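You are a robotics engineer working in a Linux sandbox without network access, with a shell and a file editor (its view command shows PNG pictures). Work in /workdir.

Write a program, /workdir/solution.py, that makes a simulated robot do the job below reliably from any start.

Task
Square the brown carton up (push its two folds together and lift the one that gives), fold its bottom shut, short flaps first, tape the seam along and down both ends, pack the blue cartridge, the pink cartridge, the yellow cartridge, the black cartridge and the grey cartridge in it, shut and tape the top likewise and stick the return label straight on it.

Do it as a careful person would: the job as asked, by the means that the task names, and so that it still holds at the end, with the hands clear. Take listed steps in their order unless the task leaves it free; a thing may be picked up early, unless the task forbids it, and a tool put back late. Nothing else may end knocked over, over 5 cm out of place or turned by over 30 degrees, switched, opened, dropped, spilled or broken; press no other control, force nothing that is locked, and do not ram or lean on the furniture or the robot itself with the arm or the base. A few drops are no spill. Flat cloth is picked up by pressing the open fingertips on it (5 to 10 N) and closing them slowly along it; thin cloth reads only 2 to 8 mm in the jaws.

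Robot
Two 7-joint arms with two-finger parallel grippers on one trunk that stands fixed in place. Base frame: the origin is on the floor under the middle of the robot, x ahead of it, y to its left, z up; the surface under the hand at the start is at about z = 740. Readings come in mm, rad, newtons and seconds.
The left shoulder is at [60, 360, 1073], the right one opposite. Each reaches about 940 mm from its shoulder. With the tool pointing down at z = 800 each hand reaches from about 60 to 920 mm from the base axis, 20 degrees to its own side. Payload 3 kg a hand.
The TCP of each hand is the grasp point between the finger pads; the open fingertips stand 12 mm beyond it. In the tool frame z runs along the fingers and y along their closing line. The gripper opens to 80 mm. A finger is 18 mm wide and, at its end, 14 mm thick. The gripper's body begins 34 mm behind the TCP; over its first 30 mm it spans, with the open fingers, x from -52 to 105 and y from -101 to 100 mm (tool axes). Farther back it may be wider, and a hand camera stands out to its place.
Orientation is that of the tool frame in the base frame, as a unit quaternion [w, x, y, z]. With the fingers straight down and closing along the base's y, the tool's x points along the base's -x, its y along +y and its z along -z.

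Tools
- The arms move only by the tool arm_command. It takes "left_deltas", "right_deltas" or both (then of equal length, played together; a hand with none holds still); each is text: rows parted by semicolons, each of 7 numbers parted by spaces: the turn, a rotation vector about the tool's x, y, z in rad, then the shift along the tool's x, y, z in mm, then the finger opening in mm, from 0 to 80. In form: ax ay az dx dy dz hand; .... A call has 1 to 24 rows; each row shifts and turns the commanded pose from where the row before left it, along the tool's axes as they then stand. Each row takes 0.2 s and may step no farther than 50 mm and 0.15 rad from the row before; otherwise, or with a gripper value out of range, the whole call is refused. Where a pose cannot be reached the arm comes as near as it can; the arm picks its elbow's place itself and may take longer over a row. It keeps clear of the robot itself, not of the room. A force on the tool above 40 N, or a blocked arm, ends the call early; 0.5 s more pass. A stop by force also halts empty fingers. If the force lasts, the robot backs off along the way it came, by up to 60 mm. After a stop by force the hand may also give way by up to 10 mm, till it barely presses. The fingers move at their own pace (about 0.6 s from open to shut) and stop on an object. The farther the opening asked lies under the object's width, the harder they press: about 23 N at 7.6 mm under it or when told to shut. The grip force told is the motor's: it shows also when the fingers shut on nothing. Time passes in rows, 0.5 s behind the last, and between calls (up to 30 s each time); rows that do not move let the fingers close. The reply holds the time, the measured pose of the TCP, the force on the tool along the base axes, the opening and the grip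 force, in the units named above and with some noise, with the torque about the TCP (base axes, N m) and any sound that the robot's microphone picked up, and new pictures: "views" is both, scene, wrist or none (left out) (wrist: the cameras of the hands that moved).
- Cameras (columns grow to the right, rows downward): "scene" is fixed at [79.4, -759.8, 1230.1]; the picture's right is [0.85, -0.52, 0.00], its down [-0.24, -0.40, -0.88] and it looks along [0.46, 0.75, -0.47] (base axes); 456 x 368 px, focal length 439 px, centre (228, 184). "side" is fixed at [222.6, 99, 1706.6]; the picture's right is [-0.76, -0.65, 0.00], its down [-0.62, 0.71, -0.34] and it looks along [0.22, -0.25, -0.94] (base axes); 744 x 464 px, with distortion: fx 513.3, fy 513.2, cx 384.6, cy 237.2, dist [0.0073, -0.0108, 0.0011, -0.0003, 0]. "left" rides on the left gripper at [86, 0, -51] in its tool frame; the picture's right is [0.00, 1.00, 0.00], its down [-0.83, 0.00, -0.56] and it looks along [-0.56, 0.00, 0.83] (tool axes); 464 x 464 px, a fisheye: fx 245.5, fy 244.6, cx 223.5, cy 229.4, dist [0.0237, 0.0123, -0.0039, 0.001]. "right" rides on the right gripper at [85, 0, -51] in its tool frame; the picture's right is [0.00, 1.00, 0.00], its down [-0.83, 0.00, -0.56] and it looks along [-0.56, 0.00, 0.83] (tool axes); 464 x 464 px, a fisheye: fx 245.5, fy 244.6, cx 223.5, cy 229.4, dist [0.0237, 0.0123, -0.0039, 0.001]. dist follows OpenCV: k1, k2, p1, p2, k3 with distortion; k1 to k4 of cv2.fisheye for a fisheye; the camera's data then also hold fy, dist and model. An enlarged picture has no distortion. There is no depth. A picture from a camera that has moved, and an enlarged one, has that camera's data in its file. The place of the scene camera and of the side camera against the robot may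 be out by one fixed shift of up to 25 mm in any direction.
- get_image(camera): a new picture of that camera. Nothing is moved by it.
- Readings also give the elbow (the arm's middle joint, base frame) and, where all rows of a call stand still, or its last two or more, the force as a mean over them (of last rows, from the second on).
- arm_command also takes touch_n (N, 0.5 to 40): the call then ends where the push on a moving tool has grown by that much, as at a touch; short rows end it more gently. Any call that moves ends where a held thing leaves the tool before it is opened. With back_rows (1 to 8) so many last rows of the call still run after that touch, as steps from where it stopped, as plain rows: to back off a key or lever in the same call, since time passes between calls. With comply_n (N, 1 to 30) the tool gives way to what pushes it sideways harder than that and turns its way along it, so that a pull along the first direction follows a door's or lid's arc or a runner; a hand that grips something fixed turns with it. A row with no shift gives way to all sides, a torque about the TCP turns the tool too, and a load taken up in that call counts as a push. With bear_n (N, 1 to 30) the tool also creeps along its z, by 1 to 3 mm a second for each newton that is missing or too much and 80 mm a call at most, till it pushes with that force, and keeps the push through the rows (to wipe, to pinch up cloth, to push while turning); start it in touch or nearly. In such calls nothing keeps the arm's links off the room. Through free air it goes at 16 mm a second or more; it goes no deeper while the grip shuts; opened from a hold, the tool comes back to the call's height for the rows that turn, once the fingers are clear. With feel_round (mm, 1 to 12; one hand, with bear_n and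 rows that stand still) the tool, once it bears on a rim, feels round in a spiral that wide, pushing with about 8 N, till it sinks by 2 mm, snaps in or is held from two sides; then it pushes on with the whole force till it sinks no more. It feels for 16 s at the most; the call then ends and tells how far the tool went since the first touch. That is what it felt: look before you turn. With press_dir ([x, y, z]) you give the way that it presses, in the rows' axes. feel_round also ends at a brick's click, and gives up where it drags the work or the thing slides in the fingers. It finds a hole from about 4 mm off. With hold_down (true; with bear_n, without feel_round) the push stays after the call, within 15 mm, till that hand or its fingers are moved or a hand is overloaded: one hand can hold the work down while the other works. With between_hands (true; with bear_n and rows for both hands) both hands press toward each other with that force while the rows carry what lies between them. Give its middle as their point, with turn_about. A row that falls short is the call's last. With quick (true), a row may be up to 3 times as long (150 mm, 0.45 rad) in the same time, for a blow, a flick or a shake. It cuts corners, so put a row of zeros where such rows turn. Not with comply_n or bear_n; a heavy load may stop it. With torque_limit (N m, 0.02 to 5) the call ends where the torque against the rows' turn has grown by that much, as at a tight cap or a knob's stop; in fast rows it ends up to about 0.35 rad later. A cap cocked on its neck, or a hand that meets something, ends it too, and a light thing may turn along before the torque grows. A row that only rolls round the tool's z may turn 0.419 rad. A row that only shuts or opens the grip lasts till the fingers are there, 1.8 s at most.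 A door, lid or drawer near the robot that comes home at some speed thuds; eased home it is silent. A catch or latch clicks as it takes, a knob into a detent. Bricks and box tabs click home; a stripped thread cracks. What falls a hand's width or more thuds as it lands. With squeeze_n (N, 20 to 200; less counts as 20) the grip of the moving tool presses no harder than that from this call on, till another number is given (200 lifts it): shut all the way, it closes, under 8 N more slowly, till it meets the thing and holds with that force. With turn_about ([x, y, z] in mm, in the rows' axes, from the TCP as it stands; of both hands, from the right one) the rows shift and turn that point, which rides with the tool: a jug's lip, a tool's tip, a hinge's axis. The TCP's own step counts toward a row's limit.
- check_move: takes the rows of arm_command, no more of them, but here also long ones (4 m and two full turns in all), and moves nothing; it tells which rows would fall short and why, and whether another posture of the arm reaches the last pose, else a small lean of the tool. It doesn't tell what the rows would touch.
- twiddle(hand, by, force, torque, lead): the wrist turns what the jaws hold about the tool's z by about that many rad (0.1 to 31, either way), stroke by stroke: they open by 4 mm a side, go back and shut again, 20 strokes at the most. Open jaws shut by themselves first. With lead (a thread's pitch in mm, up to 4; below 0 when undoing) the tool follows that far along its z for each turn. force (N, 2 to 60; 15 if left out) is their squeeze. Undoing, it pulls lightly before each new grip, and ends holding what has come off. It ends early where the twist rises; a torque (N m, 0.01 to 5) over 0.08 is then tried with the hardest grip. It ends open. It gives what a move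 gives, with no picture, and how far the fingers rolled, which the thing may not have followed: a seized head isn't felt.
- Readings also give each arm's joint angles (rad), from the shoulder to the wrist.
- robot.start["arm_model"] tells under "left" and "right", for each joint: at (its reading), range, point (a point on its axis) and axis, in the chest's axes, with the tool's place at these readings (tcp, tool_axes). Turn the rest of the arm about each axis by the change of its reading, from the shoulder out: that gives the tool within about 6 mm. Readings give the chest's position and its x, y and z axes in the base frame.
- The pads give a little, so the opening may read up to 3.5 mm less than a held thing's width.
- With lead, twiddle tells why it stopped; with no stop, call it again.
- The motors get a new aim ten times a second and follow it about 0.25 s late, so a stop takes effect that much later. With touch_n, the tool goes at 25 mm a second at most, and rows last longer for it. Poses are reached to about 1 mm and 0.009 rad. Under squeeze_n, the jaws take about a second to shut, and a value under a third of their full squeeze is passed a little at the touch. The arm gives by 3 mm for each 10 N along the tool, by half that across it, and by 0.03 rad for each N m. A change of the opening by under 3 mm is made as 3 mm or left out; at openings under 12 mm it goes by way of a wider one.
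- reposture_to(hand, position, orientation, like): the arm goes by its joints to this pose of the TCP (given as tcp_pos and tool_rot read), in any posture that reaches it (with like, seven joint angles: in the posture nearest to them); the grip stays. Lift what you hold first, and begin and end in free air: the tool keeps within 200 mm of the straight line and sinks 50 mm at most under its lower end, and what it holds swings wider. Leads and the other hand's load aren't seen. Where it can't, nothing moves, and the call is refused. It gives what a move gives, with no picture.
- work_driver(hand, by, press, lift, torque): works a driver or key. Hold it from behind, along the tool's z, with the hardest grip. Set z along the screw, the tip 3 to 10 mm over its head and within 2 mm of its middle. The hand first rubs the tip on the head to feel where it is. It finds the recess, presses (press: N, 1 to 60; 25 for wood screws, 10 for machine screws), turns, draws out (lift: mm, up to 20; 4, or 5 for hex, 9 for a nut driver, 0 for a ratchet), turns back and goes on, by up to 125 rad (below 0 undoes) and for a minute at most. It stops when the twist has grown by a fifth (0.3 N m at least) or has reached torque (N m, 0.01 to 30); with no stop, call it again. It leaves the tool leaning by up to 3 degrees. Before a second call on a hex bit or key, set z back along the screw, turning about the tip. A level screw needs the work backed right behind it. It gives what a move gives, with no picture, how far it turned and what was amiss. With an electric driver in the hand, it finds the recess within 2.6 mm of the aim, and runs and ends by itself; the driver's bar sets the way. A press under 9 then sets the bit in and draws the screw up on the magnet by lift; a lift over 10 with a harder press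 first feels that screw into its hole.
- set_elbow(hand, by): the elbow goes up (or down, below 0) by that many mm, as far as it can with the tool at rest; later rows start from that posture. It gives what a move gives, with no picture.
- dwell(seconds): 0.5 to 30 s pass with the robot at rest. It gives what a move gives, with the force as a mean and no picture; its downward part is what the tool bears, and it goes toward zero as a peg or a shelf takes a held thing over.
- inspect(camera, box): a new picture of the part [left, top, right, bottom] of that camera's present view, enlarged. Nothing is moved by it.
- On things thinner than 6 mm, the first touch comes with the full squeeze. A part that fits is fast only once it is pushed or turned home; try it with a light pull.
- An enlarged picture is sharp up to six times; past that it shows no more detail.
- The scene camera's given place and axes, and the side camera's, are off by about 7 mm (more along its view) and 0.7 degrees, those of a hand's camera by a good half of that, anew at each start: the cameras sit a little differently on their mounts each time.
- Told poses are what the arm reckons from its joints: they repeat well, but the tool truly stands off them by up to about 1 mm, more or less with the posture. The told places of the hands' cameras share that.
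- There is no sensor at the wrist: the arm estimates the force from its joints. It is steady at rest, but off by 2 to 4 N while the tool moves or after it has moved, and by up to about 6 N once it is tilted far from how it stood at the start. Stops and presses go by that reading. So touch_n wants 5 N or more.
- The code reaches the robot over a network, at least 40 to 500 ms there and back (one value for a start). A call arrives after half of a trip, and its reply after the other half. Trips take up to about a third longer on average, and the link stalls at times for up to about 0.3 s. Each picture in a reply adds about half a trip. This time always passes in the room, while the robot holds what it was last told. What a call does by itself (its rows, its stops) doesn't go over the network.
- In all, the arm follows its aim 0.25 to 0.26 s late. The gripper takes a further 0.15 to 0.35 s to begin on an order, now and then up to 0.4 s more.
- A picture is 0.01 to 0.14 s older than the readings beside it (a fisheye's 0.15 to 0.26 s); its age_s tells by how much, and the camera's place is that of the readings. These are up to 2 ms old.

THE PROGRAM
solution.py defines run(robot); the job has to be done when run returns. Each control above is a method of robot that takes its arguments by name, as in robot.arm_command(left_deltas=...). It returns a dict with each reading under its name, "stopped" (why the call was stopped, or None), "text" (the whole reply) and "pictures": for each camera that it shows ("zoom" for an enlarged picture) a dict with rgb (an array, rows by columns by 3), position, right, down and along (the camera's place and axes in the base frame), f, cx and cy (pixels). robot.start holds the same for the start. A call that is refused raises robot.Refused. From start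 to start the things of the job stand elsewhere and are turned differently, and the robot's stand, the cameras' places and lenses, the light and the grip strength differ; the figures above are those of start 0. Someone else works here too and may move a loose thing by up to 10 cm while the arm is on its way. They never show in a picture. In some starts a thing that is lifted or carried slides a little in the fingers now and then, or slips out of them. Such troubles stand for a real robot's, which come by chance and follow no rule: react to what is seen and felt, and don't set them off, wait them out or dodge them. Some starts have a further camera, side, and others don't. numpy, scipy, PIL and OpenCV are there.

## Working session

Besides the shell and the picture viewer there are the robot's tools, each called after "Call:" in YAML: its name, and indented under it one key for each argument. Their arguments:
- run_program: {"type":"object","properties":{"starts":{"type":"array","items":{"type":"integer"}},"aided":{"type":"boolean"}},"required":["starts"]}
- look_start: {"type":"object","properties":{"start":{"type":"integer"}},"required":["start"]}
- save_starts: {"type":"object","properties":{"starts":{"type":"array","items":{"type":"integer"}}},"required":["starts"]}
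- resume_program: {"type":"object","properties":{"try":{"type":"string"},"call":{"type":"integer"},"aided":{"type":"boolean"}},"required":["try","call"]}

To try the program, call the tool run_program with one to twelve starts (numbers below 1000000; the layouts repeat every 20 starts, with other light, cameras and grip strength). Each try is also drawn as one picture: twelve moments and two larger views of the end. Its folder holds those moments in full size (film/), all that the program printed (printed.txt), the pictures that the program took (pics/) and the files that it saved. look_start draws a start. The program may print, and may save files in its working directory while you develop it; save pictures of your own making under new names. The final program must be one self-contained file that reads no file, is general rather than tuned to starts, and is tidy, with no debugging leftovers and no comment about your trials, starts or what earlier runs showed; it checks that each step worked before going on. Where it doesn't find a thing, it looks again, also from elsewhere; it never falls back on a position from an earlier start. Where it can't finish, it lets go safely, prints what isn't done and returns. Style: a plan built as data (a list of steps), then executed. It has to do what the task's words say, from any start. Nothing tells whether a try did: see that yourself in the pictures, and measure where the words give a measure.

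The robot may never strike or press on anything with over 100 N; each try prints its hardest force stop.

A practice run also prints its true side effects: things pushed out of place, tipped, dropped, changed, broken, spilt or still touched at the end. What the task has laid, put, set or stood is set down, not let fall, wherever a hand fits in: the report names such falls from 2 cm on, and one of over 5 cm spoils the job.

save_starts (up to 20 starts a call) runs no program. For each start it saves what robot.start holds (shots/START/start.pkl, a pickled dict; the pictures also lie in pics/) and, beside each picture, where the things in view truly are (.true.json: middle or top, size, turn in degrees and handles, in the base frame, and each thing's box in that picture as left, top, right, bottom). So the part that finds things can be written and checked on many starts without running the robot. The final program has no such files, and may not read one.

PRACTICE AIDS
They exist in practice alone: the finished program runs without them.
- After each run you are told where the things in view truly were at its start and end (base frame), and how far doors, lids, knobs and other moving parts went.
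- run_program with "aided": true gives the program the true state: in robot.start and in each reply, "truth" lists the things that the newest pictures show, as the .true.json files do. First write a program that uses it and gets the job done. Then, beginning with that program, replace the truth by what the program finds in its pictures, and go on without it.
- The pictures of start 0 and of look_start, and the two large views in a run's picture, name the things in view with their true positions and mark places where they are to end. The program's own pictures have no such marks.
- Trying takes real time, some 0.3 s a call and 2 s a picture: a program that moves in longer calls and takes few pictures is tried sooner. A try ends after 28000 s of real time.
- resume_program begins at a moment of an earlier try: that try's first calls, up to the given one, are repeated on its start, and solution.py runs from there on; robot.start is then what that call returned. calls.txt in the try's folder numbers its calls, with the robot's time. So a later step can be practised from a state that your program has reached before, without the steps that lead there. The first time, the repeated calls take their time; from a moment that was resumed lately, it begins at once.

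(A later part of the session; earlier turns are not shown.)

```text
   583 r [ 384 -273 1071] F[ 0 -2  1] g40.3  
   584 r [ 428 -246 1070] F[-3 -1  2] g40.3 RP 
   585 r [ 427 -245  994] F[-2  0  3] g79.9  
    586 label (397 -236 -108) err -0.9 0.8 0.0
#26 finish @586 t1318
   587 r [ 428 -246 1070] F[-2 -1  1] g79.9  
   588 r [ 400 -650 1090] F[0 0 0] g79.9 RP 
LEFT 0
                                                                                                                                                                                                                                                                                                                                                                                                                                                                                                                                                                                                                                                                                                                                                                                                                                                                                                                                                                                                                                                                                                                                                                                                                                                                                                                                                                                                                                                                                                                                                                                                                                                                                                                                                                                                                                                                                                                                                                                                                                                                                
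END t1323

start 59: the program ran to its end; ended at 1349 s after 589 calls; force stops 0; side effects: none; picture: runs/103_start59/film.png
truly, at the start (base frame, mm): brown carton middle [474.0, -150.0, 742.0], turned -109.0 degrees; blue cartridge middle [345.0, 83.0, 764.0], turned -92.0 degrees; brown carton inside top [432.0, -136.0, 818.0], turned -109.0 degrees; pink cartridge middle [401.0, 80.0, 764.0], turned -97.0 degrees; yellow cartridge middle [457.0, 76.0, 764.0], turned -93.0 degrees; black cartridge middle [512.0, 72.0, 764.0], turned -91.0 degrees; grey cartridge middle [568.0, 68.0, 764.0], turned -96.0 degrees; return label middle [422.0, 231.0, 815.0], turned -95.0 degrees; label feeder middle [455.0, 228.0, 777.0], turned -95.0 degrees; brown carton back top flap middle [511.0, -320.0, 751.0], turned to 0.0 degrees (shut 90.0, open 0.0); brown carton front top flap middle [559.0, -178.0, 742.0], turned to 0.0 degrees (shut 90.0, open 0.0); carton leaflet middle [801.0, -194.0, 873.0], turned -95.0 degrees; brown carton left top flap middle [566.0, -144.0, 748.0], turned to 0.0 degrees (shut 90.0, open 0.0); brown carton back wall middle [427.0, -292.0, 751.0], turned to 178.0 degrees (shut 90.0, open 0.0); brown carton left wall middle [486.0, -117.0, 748.0], turned to 2.0 degrees (shut 90.0, open 0.0); cartridge tray middle [457.0, 76.0, 747.0], turned -94.0 degrees
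truly, at the end (base frame, mm): brown carton middle [510.0, -249.0, 792.0], turned -107.0 degrees; blue cartridge middle [381.0, -211.0, 765.0], turned -107.0 degrees; brown carton inside top [436.0, -226.0, 748.0], turned -107.0 degrees; pink cartridge middle [493.0, -252.0, 766.0], turned -107.0 degrees; yellow cartridge middle [469.0, -246.0, 766.0], turned -108.0 degrees; black cartridge middle [448.0, -230.0, 767.0], turned -108.0 degrees; grey cartridge middle [425.0, -224.0, 767.0], turned -108.0 degrees; return label middle [395.0, -210.0, 845.0], turned 163.0 degrees; label feeder middle [455.0, 228.0, 777.0], turned -95.0 degrees; green tape gun middle [503.0, -524.0, 769.0], turned -7.0 degrees; green two-by-four brick middle [551.0, 650.0, 752.0], turned 91.0 degrees; blue two-by-two brick middle [611.0, 633.0, 752.0], turned -92.0 degrees; brown carton right top flap middle [412.0, -299.0, 839.0], turned to 89.9 degrees (shut 90.0, open 0.0); brown carton right wall middle [402.0, -336.0, 792.0], turned to 87.5 degrees (shut 90.0, open 0.0)
truly, parts that move: brown carton back top flap turns from 90 (shut) to 0 (open) degrees: 0 at the start, -147.2 to 90.3 on the way, 90.2 at the end; brown carton front top flap turns from 90 (shut) to 0 (open) degrees: 0 at the start, -132.9 to 90.3 on the way, 90.1 at the end; brown carton left top flap turns from 90 (shut) to 0 (open) degrees: 0 at the start, 0 to 149.7 on the way, 89.9 at the end; brown carton back wall turns from 90 (shut) to 0 (open) degrees: 178 at the start, 45 to 178 on the way, 92.5 at the end; brown carton left wall turns from 90 (shut) to 0 (open) degrees: 2 at the start, 2 to 96.1 on the way, 87.5 at the end; brown carton left bottom flap turns from 90 (shut) to 0 (open) degrees: 0 at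 the start, 0 to 149.5 on the way, 89.7 at the end; brown carton front bottom flap turns from 90 (shut) to 0 (open) degrees: 0 at the start, 0 to 90.3 on the way, 90 at the end; brown carton right bottom flap turns from 90 (shut) to 0 (open) degrees: -0 at the start, -0 to 149 on the way, 89.7 at the end
3  
   580 r [ 410 -163  865] F[-1  1  0] g10.3  
   581 r [ 410 -163  868] F[-1  1  0] g40.5  
   582 r [ 391 -225  861] F[-1  0  0] g40.5  
   583 r [ 384 -247  865] F[ 0 -1  0] g40.5  
   584 r [ 384 -247 1070] F[ 0  0 -1] g40.5  
   585 r [ 428 -218 1070] F[0 0 1] g40.5 RP 
   586 r [ 428 -218  994] F[-1  1  2] g80.1  
    587 label (395 -211 -107) err 0.8 0.5 0.3
#26 finish @587 t1344
   588 r [ 427 -218 1071] F[0 1 1] g80.1  
   589 r [ 400 -650 1090] F[1 0 0] g80.1 RP 
LEFT 0
                                                                                                                                                                                                                                                                                                                                                                                                                                                                                                                                                                                                                                                                                                                                                                                                                                                                                                                                                                                                                                                                                                                                                                                                                                                                                                                                                                                                                                                                                                                                                                                                                                                                      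                                                                                                                                                                                                                                                                                                                                                                                                          
END t1349
```

```bash
cd /workdir; wc -l src/*.py; ls runs | tail -30; cat build.py | head -80
```

```text
   175 src/a_base.py
   224 src/b_arms.py
   629 src/c_eyes.py
   209 src/d_poses.py
   624 src/e_job.py
    32 src/f_run.py
    17 src/t_truth.py
   129 src/z_dev.py
  2039 total
097_start44
097_start45
097_start46
097_start48
097_start49
097_start53
098_start45
099_start45
100_start10
100_start11
100_start13
100_start17
100_start19
100_start4
100_start45
100_start7
101_start45
102_start45
103_start17
103_start34
103_start44
103_start45
103_start47
103_start50
103_start51
103_start52
103_start55
103_start56
103_start58
103_start59
#!/usr/bin/env python3
"""build.py [from=RUN:STEP] [last=N] [v=1] [f=maxfails] [quiet=0] [x=extra.py] | final"""
import sys,glob,base64,pickle,zlib
a=dict((x.split('=')+['1'])[:2] for x in sys.argv[1:])
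rd=lambda n:open('/workdir/src/'+n+'.py').read()
s=''.join(rd(n).rstrip('\n')+'\n\n\n' for n in['a_base','b_arms','c_eyes','d_poses','e_job'])+rd('f_run').lstrip('\n')
if 'final' not in a:
    dev={k:int(a[k]) for k in('last','v','f','quiet') if k in a}
    if 'from' in a:
        r,st=a['from'].split(':'); d=sorted(glob.glob('/workdir/runs/'+r+'*'))[0]; b=open(f'{d}/state_{st}.bin','rb').read()
        dev.update(first=int(st.rstrip('abcdefgh')),state=base64.b64encode(b).decode()); print('resume',d.split('/')[-1],pickle.loads(zlib.decompress(b))[0])
    s+='\nDEV=%r\n'%dev+rd('z_dev')+(open(a['x']).read() if 'x' in a else '')
if 'chunk' in a: s=s.replace('len(rows[hand]), 24)','len(rows[hand]), %s)'%a['chunk']).replace('[i:i + 24]','[i:i + %s]'%a['chunk'])
open('/workdir/solution.py','w').write(s); compile(s,'s','exec')
```

```bash
cd /workdir; cat src/e_job.py
```

```text
# ------------------------------------------------------------------ the job

class Job:
    """The steps of the job. Each looks before it acts and checks afterwards; each may be tried again."""

    def __init__(self, robot):
        self.arms = Arms(robot)
        self.eyes = Eyes(robot, self.arms)
        self.carton = None          # as it was seen last
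        self.seen = None            # the arms' reading at that time
        self.hopes = []             # what it may have become since
        self.put_back = None        # how to get rid of what a hand holds
        self.gun = None             # where the gun lies, if that is known
        self.overturned = False     # whether it lies on its wrong side
        self.grasp = GUN_GRASP      # the right hand in the gun's frame
        self.loose = {}             # the cartridges that are still to be packed, by colour
        self.shown = {}             # how much of each colour the carton showed before that cartridge was taken
        self.misses = []            # pinches that did not work
        self.rows = {-1: 0, 1: 0}   # widths of the cartridges along the two long walls
        self.gap = {-1: WIDTH / 2, 1: WIDTH / 2}        # how far the room between them reaches toward each wall

    def look(self):
        if self.seen is not self.arms.reading:
            self.carton = self.eyes.carton([*self.hopes, self.carton], self.gun)
            self.seen, self.hopes = self.arms.reading, []
        return self.carton

    def let_go(self):
        """Set down what is held and take both hands up and away."""
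        arms = self.arms
        put_back, self.put_back = self.put_back, None
        if put_back:
            put_back()
        for hand in HANDS:
            if arms.aim[hand].grip < 12:
                arms.grip(hand, arms.width(hand) + 14)
        arms.rise(*HANDS)
        arms.park(*HANDS)

    def part_hands(self):
        left, right = (self.arms.aim[hand] for hand in HANDS)
        apart = 22 * unit((left.p - right.p) * [1, 1, 0])
        self.arms.move(left=left.moved(apart), right=right.moved(-apart), step=6, slack=30)

    def find_gun(self):
        """Find the gun and see which of its sides is up. If there is no telling where it is, look from afar first."""
        def match(views, spot):
            gun = match_gun(views, spot, gun_shape)
            self.overturned = not gun
            return gun or match_gun(views, spot, overturned_gun_shape)

        guess, self.gun = self.gun, None
        if not guess:
            spot = Place(self.carton.middle.x + 80, self.carton.middle.y - 180, 0)
            views = self.eyes.scan('right', [looking(spot.shifted(w=w), 20, 480, 0) for w in (-130, 130)])
            guess = rough_place(views, green, gun_shape, spot, TABLE + 44, 420, range(-180, 180, 8))
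            guess = match(views[:1], guess) or match(views[1:], guess) or guess
        self.gun = self.eyes.find('tape gun', 'right', guess, lambda gun: [gun_lying(gun, GUN_GRASP, 170).opened(80)],
                                  match)

    def around(self, colour):
        """The things that stand near a cartridge."""
        return [feeder_block(self.feeder)] + [other for name, other in self.loose.items() if other and name != colour]

    def note_cartridge(self, views, colour, spot, reach):
        cartridge = match_cartridge(views, colour, spot, reach, self.around(colour))
        self.loose[colour] = cartridge or self.loose[colour]
        return cartridge and Place(*cartridge.p[:2], 0)

    def find_cartridge(self, colour):
        """Find a cartridge, and see how those next to it lie."""
        def match(views, spot):
            for name, other in self.loose.items():
                if name != colour and other and spot.distance(Place(*other.p)) < 95:
                    self.note_cartridge(views, name, Place(*other.p[:2], 0), 30)
            return self.note_cartridge(views, colour, spot, 90)

        guess = Place(*self.loose[colour].p[:2], 0) if self.loose[colour] else self.tray
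        self.loose[colour] = None
        self.eyes.find(colour + ' cartridge', self.packer, guess,
                       lambda spot: from_above(self.packer, spot), match, near=45)

    def survey(self):
        views = self.eyes.survey()
        flat = Carton(Place(550, -250, -90), None, 1, 0, 0, 0, 0)
        middle = rough_place(views['right'][1::2], brown, lambda place: flat.centred(place).shape(),
                             flat.place, TABLE + 8, 420, range(-180, 0, 6))
        self.carton = flat.centred(middle)
        self.feeder = rough_place(views['left'], navy, lambda place: [feeder_block(place).corners()],
                                  Place(550, 200, 0), TABLE + 50, 320, range(-45, 45, 6))
        bright = [rough_place(views['left'][-1:], ink, cartridge_shape, Place(550, 50, 0), TABLE + 40, 320,
                              range(-180, 0, 15)) for ink in (blue, pink, yellow)]
        self.tray = Place(*np.median(bright, 0)[:2], 0)
        self.loose = dict.fromkeys(COLOURS)
        row = [self.note_cartridge(views['left'][1::2], colour, self.tray, 200) for colour in COLOURS]
        require(sum(map(bool, row)) > 2, 'the cartridges are not to be seen')
        self.gun = match_gun(views['right'][-1:], Place(middle.x, middle.y - 330, 0), gun_shape)
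        if not self.gun:
            self.find_gun()
        self.gun_home = self.gun
        self.left_limit = min(place.y for place in row if place) - 58
        self.right_limit = max(self.gun.at(u, w)[1] + radius for u, w, radius in GUN_OUTLINE)
        edge = table_edge(views['right'][-1], middle)
        spot = max(edge.x + 135, 435), self.left_limit - 240
        self.spot = Place(*spot, 0.6 * yaw_of(spot) - 90)
        self.packer = 'left' if self.spot.distance(Place(*self.arms.shoulder('left'))) < 750 else 'right'

    def centre_flat(self):
        arms, flat = self.arms, self.look().middle
        goal = Place(self.spot.x, (self.left_limit + self.right_limit) / 2 + 5, -90)
        self.hopes = [self.carton.centred(goal)]
        way = [pressing_flat(flat.toward(goal, share), -2.5) for share in np.linspace(0, 1, 6)]
        arms.approach(**by_hand([pressing_flat(flat, 15), *way]))
        arms.move(**way[0], step=4, hold=2)
        arms.move(**by_hand(way[1:]), step=15, swing=0.05)
        arms.move(**pressing_flat(goal, 60))
        require(self.look().middle.near(goal, 12, 6), 'the flat carton did not slide along')

    def square(self):
        arms, flat = self.arms, self.look().place.shifted(WIDTH / 2)
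        if self.carton.shear > 15:
            return
        self.hopes = [self.carton._replace(shear=30).centred(flat)]
        squeezes = {2: 23, 7: 23, 12: 20, 20: 14, 30: 10, 40: 7, 50: 6, 60: 5, 70: 5, 80: 5}
        opening = [between_folds(flat, angle, squeeze) for angle, squeeze in squeezes.items()]
        arms.approach(**by_hand([between_folds(flat, 2, -13), *opening]))
        self.put_back = self.part_hands
        arms.move(**opening[0], step=3, hold=2)
        arms.move(**opening[1], step=2, hold=1)
        arms.move(**by_hand(opening[2:]), step=6, hold=2)
        arms.move(**by_hand([between_folds(flat, angle, 0) for angle in (70, 60, 50, 40, 32, 25)]), step=10)
        self.put_back = None
        arms.move(**between_folds(flat, 25, -16))
        require(self.look().shear > 15, 'the fold did not give')

    def overfold(self):
        """Fold the walls well past square, since the card springs back."""
        arms, tube = self.arms, self.look()
        if tube.shear > 72:
            return

        def crease(angle):
            return fold_line(angle) - WIDTH * cos(angle)

        flat, low = tube.place.shifted(LENGTH / 2 - crease(tube.shear)), tube.shear - 5
        self.hopes = [tube._replace(place=flat.shifted(crease(85) + 10 - LENGTH / 2), shear=82)]
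        rising = [{'left': backstop(flat, angle, 0), 'right': astride_fold(flat, crease(angle), angle, 0)}
                  for angle in sweep(low, 85, 8)]
        presses = {92: 4.5, 100: 5.5, 110: 6, 120: 4, 128: 2, 135: 0}
        over = [astride_fold(flat, crease(85), angle, press) for angle, press in presses.items()]
        presses = {120: 1, 110: 3, 100: 4, 90: 4, 84: 1}
        back = [astride_fold(flat, crease(85) + 10, angle, press) for angle, press in presses.items()]
        start = {'left': backstop(flat, low, -10),
                 'right': astride_fold(flat, crease(low), low, 0, 45)}
        arms.approach(left=[start['left'].moved(Z * 40), rising[-1]['left']],
                      right=[start['right'].moved(Z * 50), *over])
        arms.move(**start, step=10)
        arms.move(**by_hand(rising[:1] * 3))
        arms.move(**by_hand(rising), step=5, hold=1)
        arms.move(right=astride_fold(flat, crease(85), 85, 5), step=3, hold=1)
        arms.shift(flat.u * -12, 'left', step=4)
        arms.shift(flat.u * -110 + Z * 200, 'left')
        arms.move(right=over, step=5)
        arms.wait(4)
        arms.move(right=back, step=6, hold=2)
        arms.shift(Z * 15 + flat.u * 8, 'right', step=3)
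        require(self.look().shear > 72, 'the walls sprang back')

    def stand_up(self):
        if self.look().rim:
            return
        self.slide_to(Place(self.spot.x, min(-210, self.left_limit - 140), -90))
        arms, tube = self.arms, self.carton
        goal = self.spot if self.packer == 'left' else tube.middle
        self.hopes = [tube._replace(place=goal, rim=RIM_INVERTED)]
        pinch, way = standing_up(tube.place, tube.shear, goal, 'left', 20)
        ready = pinch.moved(-45 * pinch.R[:, 2]).opened(40)

        def set_down():
            arms.shift(Z * -40, 'left', step=3, touch=6)
            arms.grip('left', 30)
            arms.shift(-30 * arms.aim['left'].R[:, 2], 'left')

        arms.park('right')
        arms.approach(left=[ready, *way])
        self.put_back = set_down
        arms.move(left=pinch.opened(40), step=12)
        require(1.5 < arms.grip('left', 0) < 6, 'the flap is not between the fingers')
        arms.move(left=way, step=25, swing=0.1)
        self.put_back = None
        set_down()
        require(self.look().rim, 'the carton does not stand')

    def fold_short(self):
        self.slide_to(self.spot)
        arms, (box, rim, shear) = self.arms, self.carton[:3]
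        self.hopes = [self.carton.with_flaps(short=88)]
        way = [on_short_flaps(box, rim, np.interp(angle, [30, 90], [shear, 90]), angle) for angle in sweep(0, 156, 8)]
        arms.approach(**by_hand([on_short_flaps(box, rim, shear, 0, gap=20), *way]))
        arms.move(**by_hand(way), step=8)
        arms.wait(6)
        arms.move(**by_hand(way[:7:-1]), step=12)
        carton = self.look()
        require(min(carton.left, carton.right) > 40, 'a short flap stands up again')

    def fold_long(self):
        self.slide_to(self.spot)
        arms, carton = self.arms, self.carton
        box, rim, start = carton.place, carton.rim, min(carton.near, carton.far)
        self.hopes = [carton.with_flaps(long=38)]
        way = [on_long_flaps(box, rim, angle) for angle in sweep(start, 99, 8)]
        arms.approach(**by_hand([on_long_flaps(box, rim, start, gap=15), *way]))
        arms.move(**by_hand(way), step=7)
        arms.wait(10)
        arms.move(**by_hand([on_long_flaps(box, rim, angle) for angle in sweep(90, 15, 10)]), step=12)
        carton = self.look()
        require(min(carton.near, carton.far) > 22, 'a long flap stands up again')

    def working_yaw(self, point):
        """How the gun has to face when it hangs head down at a point, for its butt to clear the arm."""
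        offset = point - self.arms.shoulder('right')
        return yaw_of(offset) - np.interp(np.hypot(*offset[:2]), [370, 430, 480, 530, 580], [55, 64, 73, 95, 115])

    def taping_place(self):
        """Where the carton has to stand for the right arm to run the gun over it and down both ends."""
        place = self.spot._replace(y=np.clip(-330, self.gun_home.at(54)[1] + 258, self.left_limit - 140))
        return place._replace(yaw=self.working_yaw(place.at()) - 90)

    def slide_to(self, goal):
        """Slide and turn the carton on the table between both hands, unless it is there already."""
        arms, carton = self.arms, self.look()
        if carton.middle.near(goal, 22, 7):
            return
        self.hopes = [carton.centred(goal)]
        height = carton.rim - 26 if carton.rim else TABLE + CARD + 0.8 * WIDTH * sin(carton.shear)
        offset = 0 if carton.rim else 0.3 * WIDTH * cos(carton.shear)
        places = [carton.middle.toward(goal, share).shifted(offset) for share in np.linspace(0, 1, 9)]
        flaps = {True: min(carton.left, carton.right), False: min(carton.near, carton.far)}
        tilts = {ends: 42 if carton.rim and angle < 25 else 15 for ends, angle in flaps.items()
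                 if ends or carton.rim and angle > 25}
        ways = {ends: [squeezing(place, height, -2.5, ends, tilt) for place in places] for ends, tilt in tilts.items()}
        ends = min(ways, key=lambda ends: arms.strain(**by_hand(ways[ends][::4])))
        arms.approach(**by_hand([squeezing(places[0], height, 18, ends, tilts[ends]), *ways[ends]]))
        self.put_back = self.part_hands
        arms.move(**ways[ends][0], step=5, hold=2)
        arms.move(**by_hand(ways[ends]), step=20, swing=0.1, hold=2)
        self.put_back = None
        arms.move(**squeezing(places[-1], height, 20, ends, tilts[ends]), step=6)
        require(self.look().middle.near(goal, 22, 7), 'the carton did not slide along')

    def close_on_handle(self, grasp):
        arms = self.arms
        arms.move(right=grasp.moved(Z * 50).opened(45))
        require(not arms.move(right=grasp.opened(45), step=5, touch=8), 'the fingers met the gun on their way down')
        require(17 < arms.grip('right', 0) < 26, 'the handle is not between the fingers')

    def release_handle(self):
        arms = self.arms
        arms.shift(Z * -40, 'right', step=3, touch=6)
        arms.grip('right', 45)
        arms.shift(Z * 50, 'right', step=15)

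    def turn_gun_over(self):
        arms = self.arms
        places = [self.gun_home.shifted(a) for a in (0, 40, 80)]
        place = min(places, key=lambda place: arms.strain(right=tipping_gun(place)))
        way, high = tipping_gun(place), self.carton.rim + 330

        def lay():
            if arms.grip('right', 0) > 10:
                above = [arms.within_reach('right', pose.raised(high)) for pose in (arms.aim['right'], way[0])]
                arms.move(right=above, step=14, swing=0.06, slack=300)
                arms.approach(high, right=way)
                arms.move(right=way[1:], step=12, swing=0.08)
                self.release_handle()
                self.gun = place

        self.close_on_handle(on_butt(self.gun, -42, 20, -10))
        self.put_back, self.gun = lay, None
        arms.shift(Z * 280, 'right', step=12, slack=60)
        lay()
        self.put_back = None
        self.find_gun()
        require(not self.overturned, 'the gun still lies on its wrong side')
< truncated lines 285-343 >
..., (106, 10, 5), step=8)
            run((106, 22, 5), (END + 6, 22, 65), (END + 6, -6, 65), step=10)
            run((END - 4, -12, 65), step=3)
            run((END - 4, -38, 65), step=3)
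            run((END + 4, -50, 65), (END + 4, -50, 35), step=4, swing=0.08)
            run((END + 40, -50, 35), (END + 40, 90, 10), (60, 130, 0), step=15)

        up = -20, 0, 9          # banked toward the robot, the wrist keeps clear of what stands behind the carton
        give = np.interp(arms.reading['right_finger_force'], [20, 32], [9, 0])      # of the gun in a weak grip
        holding = [holding_down(box, rim, angle) for angle in sweep(start, 90, 8)]
        arms.approach(left=[holding[0].moved(Z * 15), *holding])
        arms.move(left=holding + [holding[-1].moved(Z * -9)], step=4, hold=2)
        arms.bring(rim + 330, right=poses([(0, 130, 0), (-END - 15, 60, *up), (-END, -35, *up), (-104, 10, 5),
                                           (106, 22, 5), (END + 6, 22, 65), (END - 4, -38, 65)]))
        require(self.gun_sits_well(), 'the gun has slipped')
        shutting = [(-104, 12 + FLAP * cos(angle), 5, WIDTH / 2 + 4 - FLAP * sin(angle))
                    for angle in sweep(start, 82, 8)]
        run((-104, shutting[0][1] + 20, *shutting[0][2:]), step=20)
        hanging = arms.force('right')[2]
        run(*shutting, step=5)
        bear_on_seam(hanging)
        along_and_down()
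        require(self.gun_sits_well(), 'the gun has slipped')
        run((-END - 15, 90, *up), (-END - 12, -35, *up), step=20)
        run((-END + 8 + give, give / 2 - 35, *up), step=3)
        run((-END + 8 + give, give / 2 - 13, *up), step=3)
        run((-END - 6, -4, *up), (-END - 6, 35, *up), (-104, 35, 5), (-104, 25, 5), step=5)
        bear_on_seam(arms.force('right')[2])
        along_and_down()

    def lay_gun_down(self):
        """Lay the gun in its place, or farther out if something is in the way."""
        arms, high = self.arms, self.carton.rim + 330
        arms.rise('right', height=high)
        arms.shift(Z * 50, 'left', step=10, slack=50)
        if arms.width('right') < 10:
            return
        arms.bring(high, right=self.gun_way(self.gun_home)[::-1])
        arms.park('left')
        self.gun_sits_well()
        for aside in (0, 55):
            place = self.gun_home._replace(y=self.gun_home.y - aside)
            way = self.gun_way(place)
            arms.move(right=way[1 if aside else -1:0:-1], step=14, swing=0.06, slack=100)
            if not arms.move(right=way[0], step=25, touch=8):
                break
        self.release_handle()
        self.gun = place

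    def return_gun(self):
        if not self.put_back:
            self.pick_gun_up()
        self.lay_gun_down()
        self.put_back = None
        self.find_gun()
        require(self.gun.near(self.gun_home, 75, 15) and not self.overturned, 'the gun does not lie in its place')

    def check_tape(self):
        self.slide_to(self.spot)
        arms, carton = self.arms, self.carton
        require(min(carton.near, carton.far) > 62, 'the tape does not hold the flaps')
        views = self.eyes.look(**{hand: looking(carton.place.shifted(yaw=90 + 90 * side), 300, carton.rim - TABLE + 190)
                                  for hand, side in SIDE.items()})
        self.seen = arms.reading
        bare = [name for name, contrast in tape_contrasts(views, carton.place, carton.rim).items() if contrast < 0.25]
        require(not bare, 'there is no tape on ' + ', '.join(bare))

    def flip(self):
        arms, box, goal = self.arms, self.look().place, self.spot
        if self.carton.rim == RIM_UPRIGHT:
            return
        low, high, down = RIM_INVERTED + CARD - 62, TABLE + 195, TABLE + 62
        options = []
        for roll in (180, -180):
            way = [rolling(box, np.interp(pitch, [0, 45], [high, low + 25]), -3, pitch, 0) for pitch in (45, 30, 15, 0)]
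            way += [rolling(box.toward(goal, share), high, -3, 0, roll * share) for share in np.linspace(0, 1, 13)[1:]]
            way += [rolling(goal, np.interp(pitch, [-25, 0], [down + 25, high]), -3, pitch, roll)
                    for pitch in (-12, -25)]
            options.append((arms.strain(**by_hand(way[::2])), roll, way))
        _, roll, way = min(options, key=lambda option: option[0])
        start = rolling(box, low, -3, 45, 0)

        def turn_back():
            done = np.argmax([np.trace(pair['left'].R.T @ arms.aim['left'].R) for pair in way])
            arms.move(**by_hand([*way[done::-1], start]), step=10, slack=30)
            self.part_hands()

        arms.approach(**by_hand([rolling(box, low, 18, 45, 0), *way]))
        self.put_back = turn_back
        arms.move(**start, step=5, hold=2)
        arms.move(**by_hand(way), step=20, swing=0.12, hold=2, slack=15)
        require((arms.force('right') - arms.force('left')) @ goal.u > 4, 'the carton is no longer between the hands')
        self.put_back, self.carton = self.part_hands, Carton(goal, RIM_UPRIGHT, 90, 0, 0, 0, 0)
        arms.move(**rolling(goal, down, -3, -25, roll), step=4, hold=2)
        self.put_back = None
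        arms.move(**by_hand([rolling(goal, down + rise, gap, -25, roll) for rise, gap in ((0, 5), (25, 25))]), step=6)
        arms.rise(*HANDS)
        self.look()

    def spread(self):
        self.slide_to(self.spot)
        arms, carton = self.arms, self.carton
        box, rim, start = carton.place, carton.rim, max(carton.near, carton.far)
        self.hopes = [carton.with_flaps(long=-82)]
        way = [inside_long_flaps(box, rim, angle) for angle in sweep(start, -140, 8)]
        arms.approach(**by_hand([inside_long_flaps(box, rim, start, gap=18), *way]))
        arms.move(**by_hand(way), step=8)
        arms.wait(6)
        arms.move(**by_hand([inside_long_flaps(box, rim, angle) for angle in sweep(-132, -60, 8)]), step=12)
        carton = self.look()
        require(max(carton.near, carton.far) < -55, 'a long flap stands up again')

    def best_pinch(self, colour):
        """The best pinch on a cartridge, and how clear it is of the things around."""
        around = [*self.around(colour), standing(self.tray, 2000, 2000, 0, TABLE),
                  standing(self.carton.place, LENGTH + 2 * CARD, WIDTH + 2 * CARD, TABLE, RIM_UPRIGHT + FLAP)]
        options = []
        for pinch, drawback in cartridge_pinches(self.loose[colour]):
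            clearance = min(thing.distances(hand_outline(pinch)).min() for thing in around)
            drawback += 5 * sum(np.linalg.norm(miss.point(-50 * Z) - pinch.point(-50 * Z)) < 12 for miss in self.misses)
            options.append((drawback - 2 * min(clearance, 4), clearance, pinch))
        options = sorted(options, key=lambda option: option[0])[:20]
        return min(options, key=lambda option: option[0] + self.arms.strain(**{self.packer: option[2:]}))[1:]

    def take_cartridge(self, colour, pinch):
        """Pinch a cartridge and lift it. Returns how it sits in the hand."""
        arms, hand, cartridge = self.arms, self.packer, self.loose[colour]
        self.misses.append(pinch)
        arms.approach(**{hand: [pinch.moved(Z * 45), pinch]})
        if arms.move(**{hand: pinch}, step=5, touch=8):
            require(arms.pose(hand).p[2] < pinch.p[2] + 5, 'the fingers met something on their way down')
            arms.shift(Z * 1.5, hand)
        held = Block((cartridge.p - arms.pose(hand).p) @ pinch.R, pinch.R.T @ cartridge.R, CARTRIDGE)
        require(abs(arms.grip(hand, 0) - np.ptp(held.corners()[:, 1])) < 4, 'the cartridge is not between the fingers')
        self.misses = []

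        def put_back():
            if arms.grip(hand, 0) < 10:
                self.loose[colour] = cartridge._replace(p=arms.pose(hand).point(held.p))
            else:
                arms.approach(**{hand: [pinch.moved(Z * 30).opened(0)]})
                arms.move(**{hand: pinch.opened(0)}, step=4, touch=6)

        self.put_back = put_back
        arms.shift(Z * 50, hand, step=12)
        return held

    def stow(self, held):
        """Lower the held cartridge between the others, push those toward the long walls with it and let it go."""
        arms, hand, box = self.arms, self.packer, self.carton.place
        _, width, _ = np.ptp(held.corners(), axis=0)
        limit = 44.5 - width / 2                        # the fingers keep clear of the walls
        entry = np.clip((self.gap[1] - self.gap[-1]) / 2, -limit, limit)
        pushes = held.corners()[:, 2].max() > 48        # low enough not to tip the others over
        arms.approach(**{hand: [in_carton(box, hand, held, entry, 50), in_carton(box, hand, held, entry)]})
        for w in np.clip(entry + np.array([0, 5, -5, 10, -10]), -limit, limit):
            arms.move(**{hand: in_carton(box, hand, held, w, 45)}, step=10)
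            if not arms.move(**{hand: in_carton(box, hand, held, w, 3)}, step=5, touch=7):
                break
        for side in (-1, 1) if self.rows[-1] else (-1,):
            room = WIDTH / 2 - 2 - self.rows[side] if pushes else self.gap[side] - 3
            w = side * min(limit, room - width / 2)
            arms.move(**{hand: in_carton(box, hand, held, w, 3)}, step=6)
            self.gap[side] = side * w + width / 2
        arms.move(**{hand: in_carton(box, hand, held, w)}, step=3, hold=1)
        require(arms.width(hand) > width - 4, 'the cartridge has slipped')
        self.put_back = None
        self.rows[side] += width
        self.gap[side] -= width
        arms.grip(hand, width + 9)
        arms.move(**{hand: in_carton(box, hand, held, w / 2, 60, width + 9)}, step=15)

    def note_packed(self):
        """Look into the carton, and strike off the cartridges that have turned up in it."""
        box = self.look().place
        for colour in list(self.loose):
            shown = contents(self.eyes.views.values(), box, colour)
            if shown > self.shown.get(colour, np.inf) + 3.5:
                del self.loose[colour]

    def pack(self, colour):
        """Pack a cartridge; if another one hems it in, that one goes first."""
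        self.note_packed()
        while colour in self.loose:
            self.arms.park(*set(HANDS) - {self.packer})
            self.find_cartridge(colour)
            pinches = {name: self.best_pinch(name) for name, other in self.loose.items()
                       if other and np.linalg.norm(other.p - self.loose[colour].p) < 75}
            taken = colour if pinches[colour][0] > -1 else max(pinches, key=lambda name: pinches[name][0])
            self.shown = {taken: contents(self.eyes.views.values(), self.carton.place, taken)}
            self.stow(self.take_cartridge(taken, pinches[taken][1]))
            self.note_packed()
            require(taken not in self.loose, 'the %s cartridge is not to be seen in the carton' % taken)

    def label_spot(self):
        """On the nearer long flap, along the seam."""
        return self.carton.place.shifted(w=-44)

    def take_label(self, spot):
        """Peel the label off its feeder. Returns the side that the hand's camera is on."""
        arms = self.arms
        label = self.eyes.find('label', 'left', self.feeder.shifted(-33), lambda place: [looking(place, 125, 275)],
                               match_label)
        side = min((-1, 1), key=lambda side: arms.carrying_strain(
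            'left', [taking_label(label, side)[0].raised(TABLE + 260), *taking_label(label, side)],
            laying_label(spot, side)))
        way = taking_label(label, side)
        arms.approach(TABLE + 260, left=way)
        arms.move(left=way[1], step=8, hold=1)
        arms.move(left=way[2:4], hold=3)
        arms.move(left=way[4], hold=5)
        arms.move(left=way[5:], step=5, hold=2)
        return side

    def lay_label(self):
        arms = self.arms
        self.look()
        spot = self.label_spot()
        if match_label(self.eyes.views.values(), spot, RIM_UPRIGHT + CARD):
            return
        arms.park('right')
        side = self.take_label(spot)
        way = laying_label(spot, side)
        arms.approach(TABLE + 260, left=way)
        arms.move(left=way[1:], step=5, hold=2)
        arms.approach(TABLE + 260, right=[dabbing(spot, 30, 20), dabbing(spot, -48, 0)])
        arms.move(right=[dabbing(spot, 30, lift) for lift in DAB[:-1]], step=4, hold=1)
        arms.move(left=laying(spot, side, 42, 14, 8), step=2, hold=5)
        arms.move(left=[laying(spot, side, 60, 14, 8), laying(spot, side, 80, 40, 8)], step=3, hold=2)
        arms.move(left=laying(spot, side, 160, 200, 8))
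        arms.shift(Z * 12, 'right')
        arms.move(right=[dabbing(spot, u, lift) for u in (10, -10, -30, -48) for lift in DAB], step=25)

    def find_label(self):
        spot = self.label_spot()
        views = self.eyes.scan('right', [looking(spot.shifted(yaw=105), 30, 330)])
        label = match_label(views, spot, RIM_UPRIGHT + CARD)
        require(label, 'the label is not on the carton')
        return label

    def press_label(self):
        arms = self.arms
        arms.park('left')
        label = self.find_label()
        arms.approach(TABLE + 260, right=[dabbing(label, 40, 15, 10), dabbing(label, -48, 0)])
        for grip, spots in ((10, (40, 18, -4, -26, -48)), (40, (-48, -26, -4, 18, 40))):
            arms.move(right=dabbing(label, spots[0], 8, grip), step=8, hold=4)
            arms.move(right=[dabbing(label, u, lift, grip) for u in spots for lift in DAB], step=25)
        require(self.find_label().near(self.label_spot(), 25, 8), 'the label does not lie straight on the carton')

    def finish(self):
        self.arms.park(*HANDS)


# back: how many earlier steps to redo if this one fails; needed: whether the later ones depend on it
Step = namedtuple('Step', 'name action arguments back needed', defaults=((), 0, True))


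def shutting(part):
    return [Step('fold the short %s flaps' % part, Job.fold_short),
            Step('fold the long %s flaps' % part, Job.fold_long, back=1),
            Step('take the tape gun for the %s' % part, Job.take_gun),
            Step('tape the %s' % part, Job.tape, back=1),
            Step('put the tape gun back after the %s' % part, Job.return_gun, needed=False),
            Step('check the tape on the %s' % part, Job.check_tape, back=3)]


PLAN = [
    Step('find the things', Job.survey),
    Step('slide the flat carton clear', Job.centre_flat),
    Step('push the folds together and open the carton', Job.square),
    Step('square the carton', Job.overfold, back=1),
    Step('stand the carton bottom up', Job.stand_up, back=2),
    *shutting('bottom'),
    Step('turn the carton over', Job.flip),
    Step('spread the long top flaps', Job.spread),
    *(Step('pack the %s cartridge' % colour, Job.pack, (colour,)) for colour in COLOURS),
    *shutting('top'),
    Step('lay the label on the carton', Job.lay_label),
    Step('press the label down', Job.press_label, back=1),
    Step('take the hands clear', Job.finish),
]
```

```bash
cd /workdir; sed -n 280,348p src/e_job.py; cat src/f_run.py; cat src/z_dev.py
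```

```text
        arms.shift(Z * 280, 'right', step=12, slack=60)
        lay()
        self.put_back = None
        self.find_gun()
        require(not self.overturned, 'the gun still lies on its wrong side')

    def gun_way(self, place):
        aloft = self.taping_place().at(z=TABLE + 450) - Y * 260
        return gun_raising(place, self.grasp, aloft, self.working_yaw(aloft))

    def pick_gun_up(self):
        arms = self.arms
        arms.park('left')
        self.find_gun()
        carton = standing(self.carton.place, LENGTH + 2 * CARD, WIDTH + 2 * CARD, TABLE, self.carton.rim + 40)
        hand = on_butt(self.gun, -42, 20, -10) if self.overturned else gun_lying(self.gun, GUN_GRASP)
        if carton.distances(hand_outline(hand)).min() < 5:
            self.slide_to(Place(self.spot.x, self.left_limit - 130, -90))
            arms.park('left')
            self.find_gun()
        if self.overturned:
            self.turn_gun_over()
        self.close_on_handle(gun_lying(self.gun, GUN_GRASP))
        self.put_back, self.grasp = self.lay_gun_down, GUN_GRASP
        way, self.gun = self.gun_way(self.gun), None
        arms.move(right=way[0], step=6)
        arms.move(right=way[1:], step=14, swing=0.06, slack=100)
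        require(self.gun_sits_well(), 'the gun has slipped')

    def take_gun(self):
        self.slide_to(self.taping_place())
        self.pick_gun_up()
        require(self.carton.place.near(self.taping_place(), 22, 7), 'the carton had to make way for the gun')

    def gun_sits_well(self):
        """Note how the gun has turned between the fingers, and tell whether it can still be worked."""
        droop = np.clip(gun_droop(self.eyes.view('right'), self.arms.pose('right')), -10, 22)
        self.grasp = self.grasp._replace(R=leaning(-X, droop, -X))
        return 17 < self.arms.width('right') < 26 and -10 < droop < 12

    def tape(self):
        """Shut the long flaps and tape them together, then run the tape up one end, along and down the other."""
        arms, carton = self.arms, self.carton
        box, rim, start = carton.place, carton.rim, min(carton.near, carton.far, 74)
        self.hopes = [carton.with_flaps(short=90, long=90)]

        def poses(stations):
            return [gun_working(box, rim, self.grasp, *station) for station in stations]

        def run(*stations, step, swing=0.14):
            arms.move(right=poses(stations), step=step, swing=swing, hold=2)
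            require(17 < arms.width('right') < 27, 'the gun has turned in the fingers')

        def bear_on_seam(hanging):
            for height in range(19, 0, -3):
                run((-104, height, 5), step=3)
                push = arms.force('right')[2] - hanging
                if push > 7:
                    self.grasp = self.grasp.moved(-X * (height - 10 + (push - 11) / 3))
                    return
            raise Trouble('the roller does not meet the seam')

        def along_and_down():
            run((-104, 10, 5), (106, 10, 5), step=8)
            run((106, 22, 5), (END + 6, 22, 65), (END + 6, -6, 65), step=10)
            run((END - 4, -12, 65), step=3)
            run((END - 4, -38, 65), step=3)
            run((END + 4, -50, 65), (END + 4, -50, 35), step=4, swing=0.08)
            run((END + 40, -50, 35), (END + 40, 90, 10), (60, 130, 0), step=15)


def carry_out(job, plan, index=0):
    """Go through the plan; after trouble let go and take it up again. Returns the steps that are not done."""
    failures, skipped = Counter(), []
    while index < len(plan):
        step = plan[index]
        try:
            step.action(job, *step.arguments)
            index += 1
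        except (Trouble, job.arms.robot.Refused) as trouble:
            print('Could not %s: %s' % (step.name, trouble))
            failures[index] += 1
            for _ in range(3):
                try:
                    job.let_go()
                    break
                except (Trouble, job.arms.robot.Refused) as trouble:
                    print('While letting go: %s' % trouble)
            if failures[index] < ATTEMPTS:
                index -= step.back
            elif step.needed:
                break
            else:
                skipped.append(step)
                index += 1
    return skipped + plan[index:]


def run(robot):
    left = carry_out(Job(robot), PLAN)
    print('Not done: ' + '; '.join(step.name for step in left) if left else 'The carton is packed, taped and labelled.')


# ---- dev harness
import pickle, base64, traceback, zlib
np.set_printoptions(precision=1, suppress=True, linewidth=200)
LOG = []
class Counting:
    def __init__(s, robot, n): s._r, s.n = robot, n; s.start = dict(robot.start); s.Refused = robot.Refused; s.th = {}; s.peak = {}; s.t = 0
    def __getattr__(s, name):
        f = getattr(s._r, name)
        def g(**k):
            s.n += 1
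            try: r = f(**k)
            except s.Refused as e:
                s.n -= 1; print('   refused', s.n, name, k.get('hand'), np.round(k.get('position', 0)), str(e)[:40]); raise
            for p in r.get('pictures', {}).values(): p['n'] = s.n
            s.th.update({t['name'].replace('brown carton ', ''): dict(t, n=s.n) for t in r.get('truth', [])})
            s.t = r.get('time_s', s.t)
            if name in ('arm_command', 'reposture_to'):
                hs = [h for h in HANDS if h + '_deltas' in k or k.get('hand') == h]
                big = max(np.linalg.norm(r[h + '_wrist_force']) for h in hs)
                if DEV.get('v', 0) > 2:
                    t = {t['name'].replace('brown carton ', ''): t for t in s._r.get_image(camera='scene')['truth']}; s.n += 1
                    print('      T', t.get('brown carton', {}).get('centre'), t.get('brown carton', {}).get('tilt'), [(n[:2], v['now']) for n, v in t.items() if 'wall' in n][:1])
                if DEV.get('v', 0) > 1 or DEV.get('v') and big > 4 or r['stopped'] and 'as much as' not in r['stopped']:
                    print('  ', s.n, *['%s %s F%s g%.1f%s' % (h[0], np.round(r[h + '_tcp_pos']).astype(int), np.round(r[h + '_wrist_force']).astype(int), r[h + '_grip_width'], '/%.0f' % r[h + '_finger_force'] if r[h + '_finger_force'] > 3 else '') for h in hs], 'RP' if name == 'reposture_to' else '', (r['stopped'] or '')[:110])
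            return r
        return g
    def fresh(s, k=2): return {n: t for n, t in s.th.items() if t['n'] > s.n - k}
def plain(o):
    if isinstance(o, tuple) and hasattr(o, '_fields'): return ('__nt', type(o).__name__, [plain(x) for x in o])
    if isinstance(o, dict): return {k: plain(v) for k, v in o.items()}
    if isinstance(o, (list, tuple)): return type(o)(plain(x) for x in o)
    return o
def rich(o):
    if isinstance(o, tuple) and len(o) == 3 and isinstance(o[0], str) and o[0] == '__nt': return globals()[o[1]](*[rich(x) for x in o[2]])
    if isinstance(o, dict): return {k: rich(v) for k, v in o.items()}
    if isinstance(o, (list, tuple)): return type(o)(rich(x) for x in o)
    return o
def snapshot(job, robot):
    keep = lambda o: {k: v for k, v in vars(o).items() if k not in ('arms', 'eyes', 'robot', 'views', 'seen', 'put_back')}
    return zlib.compress(pickle.dumps(plain((robot.n, keep(job), keep(job.eyes), job.arms.aim, {k: v for k, v in job.arms.reading.items() if k not in ('pictures', 'text', 'truth', 'arm_model')}, robot.start['arm_model'], job.seen is job.arms.reading))))
def carton_error(c, t):
    if 'brown carton' not in t: return ''
    f = t['brown carton']; P = Place(*f['centre'][:2], c.place.yaw + wrap(f['yaw'] - c.place.yaw, 180))
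    now = lambda n: '%.0f' % t[n]['now'] if n in t and 'now' in t[n] else '?'
    if c.rim:
        if 'back wall' not in t: return 'no back wall'
        P = Place(*(np.array(f['centre']) + t['back wall']['centre'])[:2] / 2, P.yaw); k = 'bottom' if c.rim > 880 else 'top'
        flaps = ' '.join(now('%s %s flap' % (n, k)) for n in ('front', 'back', 'left', 'right'))
    else: flaps = ''
    d = c.place.at() - P.at()
    return 'err %.1f %.1f %.1f | wall %s %s' % (d @ P.u, d @ P.w, c.place.yaw - P.yaw, now('left wall'), flaps)
def spy(robot, job):
    G = globals()
    def wrapped(name, report):
        f = G[name]
        def g(*a):
            r = f(*a); t = robot.fresh(); views = [x for x in a if isinstance(x, View)] or [v for x in a if hasattr(x, '__iter__') and not isinstance(x, (str, tuple)) for v in (x.values() if isinstance(x, dict) else x) if isinstance(v, View)]
            LOG.append(plain((name, [(v.picture['n'], v.opening) for v in views], [x for x in a if isinstance(x, (str, float, Place, list)) and not (isinstance(x, list) and x and isinstance(x[0], View))], r, t)))
            m = report(r, t, *a)
            if m: print('   ', robot.n, m)
            return r
        G[name] = g
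    def off(p, t, name, f):
        if not p: return 'NOT FOUND' + (' (%s)' % t[name]['centre'] if name in t else '')
        if name not in t: return '(%.0f %.0f %.0f)' % p
        T = f(Place(*t[name]['centre'][:2], t[name]['yaw'])); d = p.at() - T.at()
        return '(%.0f %.0f %.0f) err %.1f %.1f %.1f' % (*p, d @ T.u, d @ T.w, wrap(p.yaw - T.yaw, 180))
    wrapped('match_carton', lambda r, t, *a: 'carton %.2f (%.0f %.0f %.0f) s%.0f ' % (r[0], *r[1].place, r[1].shear) + ('L%.0f %.0f S%.0f %.0f ' % (r[1].near, r[1].far, r[1].left, r[1].right) if r[1].rim else '') + carton_error(r[1], t))
    wrapped('match_gun', lambda r, t, v, s, f: ('gun ' if f is gun_shape else 'OVERTURNED ') + off(r, t, 'green tape gun', lambda p: p.shifted(-84.7, -17 if f is gun_shape else 17)))
    def cart(r, t, v, c, spot, reach, *a):
        T = t.get(c + ' cartridge')
        if not r: return c + ' NOT FOUND %s' % (T and T['centre'])
        if reach != 90 and T and np.linalg.norm(r.p - T['centre']) < 6: return None
        return '%s %s tilt %.0f err %s' % (c, r.p.round(), np.degrees(np.arccos(min(1, abs(r.R[2, 2])))), T and r.p - T['centre'])
    wrapped('match_cartridge', cart)
    wrapped('match_label', lambda r, t, *a: 'label ' + off(r, t, 'return label', lambda p: p.shifted(yaw=90)))
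    def inside(r, t, v, b, c):
        if c not in job.shown: return None
        d = {k: np.array(t[k + ' cartridge']['centre']) - b.at() for k in COLOURS if k + ' cartridge' in t}
        return 'contents %s %.0f ' % (c, r - job.shown[c]) + ' '.join('%s(%.0f %.0f%s)' % (k[:3], x @ b.u, x @ b.w, ' z%.0f' % x[2] if abs(x[2] - 767) > 2 else '') for k, x in d.items() if np.hypot(*x[:2]) < 120)
    wrapped('contents', inside)
    wrapped('tape_contrasts', lambda r, t, *a: 'tape ' + ' '.join('%.0f' % (v * 10) for v in r.values()))
    def droop(r, t, v, P):
        g = t.get('green tape gun')
        if not g or 'handles' not in g: return 'droop %.1f' % r
        c, h = ((np.array(x) - P.p) @ P.R for x in (g['centre'], g['handles'][0]))
        return 'droop %.1f true %.1f c %s grasp %.1f' % (r, np.degrees((c[2] - h[2]) / 93), c, job.grasp.p[0])
    wrapped('gun_droop', droop)
def run(robot):
    robot = Counting(robot, 0); first = DEV.get('first', 0)
    if DEV.get('state'):
        robot.n, js, es, aim, reading, model, seen = rich(pickle.loads(zlib.decompress(base64.b64decode(DEV['state']))))
        robot.start.update(reading); robot.start['arm_model'] = model; robot.start.setdefault('chest position', [0, 0, 1073.])
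    job = Job(robot); spy(robot, job)
    if DEV.get('state'):
        vars(job).update(js); vars(job.eyes).update(es); job.arms.aim = aim; job.seen = job.arms.reading if seen else None
    class Stop(BaseException): pass
    def logged(i, step):
        def action(job, *a):
            import os
            k = 0
            while os.path.exists('state_%d%s.bin' % (i, 'abcdefghijklmnopqrstuvwxyz'[k - 1] if k else '')): k += 1
            open('state_%d%s.bin' % (i, 'abcdefghijklmnopqrstuvwxyz'[k - 1] if k else ''), 'wb').write(snapshot(job, robot))
            pickle.dump((LOG, job.eyes.mounts, job.eyes.whites), open('log.pkl', 'wb'))
            if i > DEV.get('last', 99): raise Stop
            DEV['step'] = step.action.__name__
            print('#%d %s @%d t%d' % (i, step.action.__name__, robot.n, robot.t))
            try: step.action(job, *a)
            except (Trouble, robot.Refused) as e:
                print('FAILED', robot.n, [(f.name, f.lineno) for f in traceback.extract_tb(e.__traceback__)][1:3]); DEV['fails'] = DEV.get('fails', []) + [(i, str(e)[:50])]
                if len(DEV['fails']) > DEV.get('f', 4): print(e); raise Stop
                raise
        return step._replace(action=action)
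    try: left = carry_out(job, [logged(i, s) for i, s in enumerate(PLAN)], first); print('LEFT', len(left))
    except Stop: pass
    except Exception: print(traceback.format_exc()[-900:])
    pickle.dump((LOG, job.eyes.mounts, job.eyes.whites), open('log.pkl', 'wb'))
    if 'extra' in globals(): extra(job, robot)
    if DEV.get('quiet', 1): print(' ' * 2000 + '\nEND t%d' % robot.t, DEV.get('fails', ''))

def look_at(robot, cam, p, zoom=5):
    c = robot.start.get('pictures', {}).get(cam) or DEV.setdefault(cam + 'pic', None) or robot.get_image(camera=cam)['pictures'][cam]
    DEV[cam + 'pic'] = c
    d = np.array(p) - c['position']; z = d @ c['along']; u = c['cx'] + c['f'] * (d @ c['right']) / z; v = c['cy'] + c['f'] * (d @ c['down']) / z
    H, W = c['rgb'].shape[:2]; w, h = W / zoom / 2, H / zoom / 2
    u, v = np.clip(u, w + 1, W - w - 1), np.clip(v, h + 1, H - h - 1)
    return robot.inspect(camera=cam, box=[int(u - w), int(v - h), int(u + w), int(v + h)])
```

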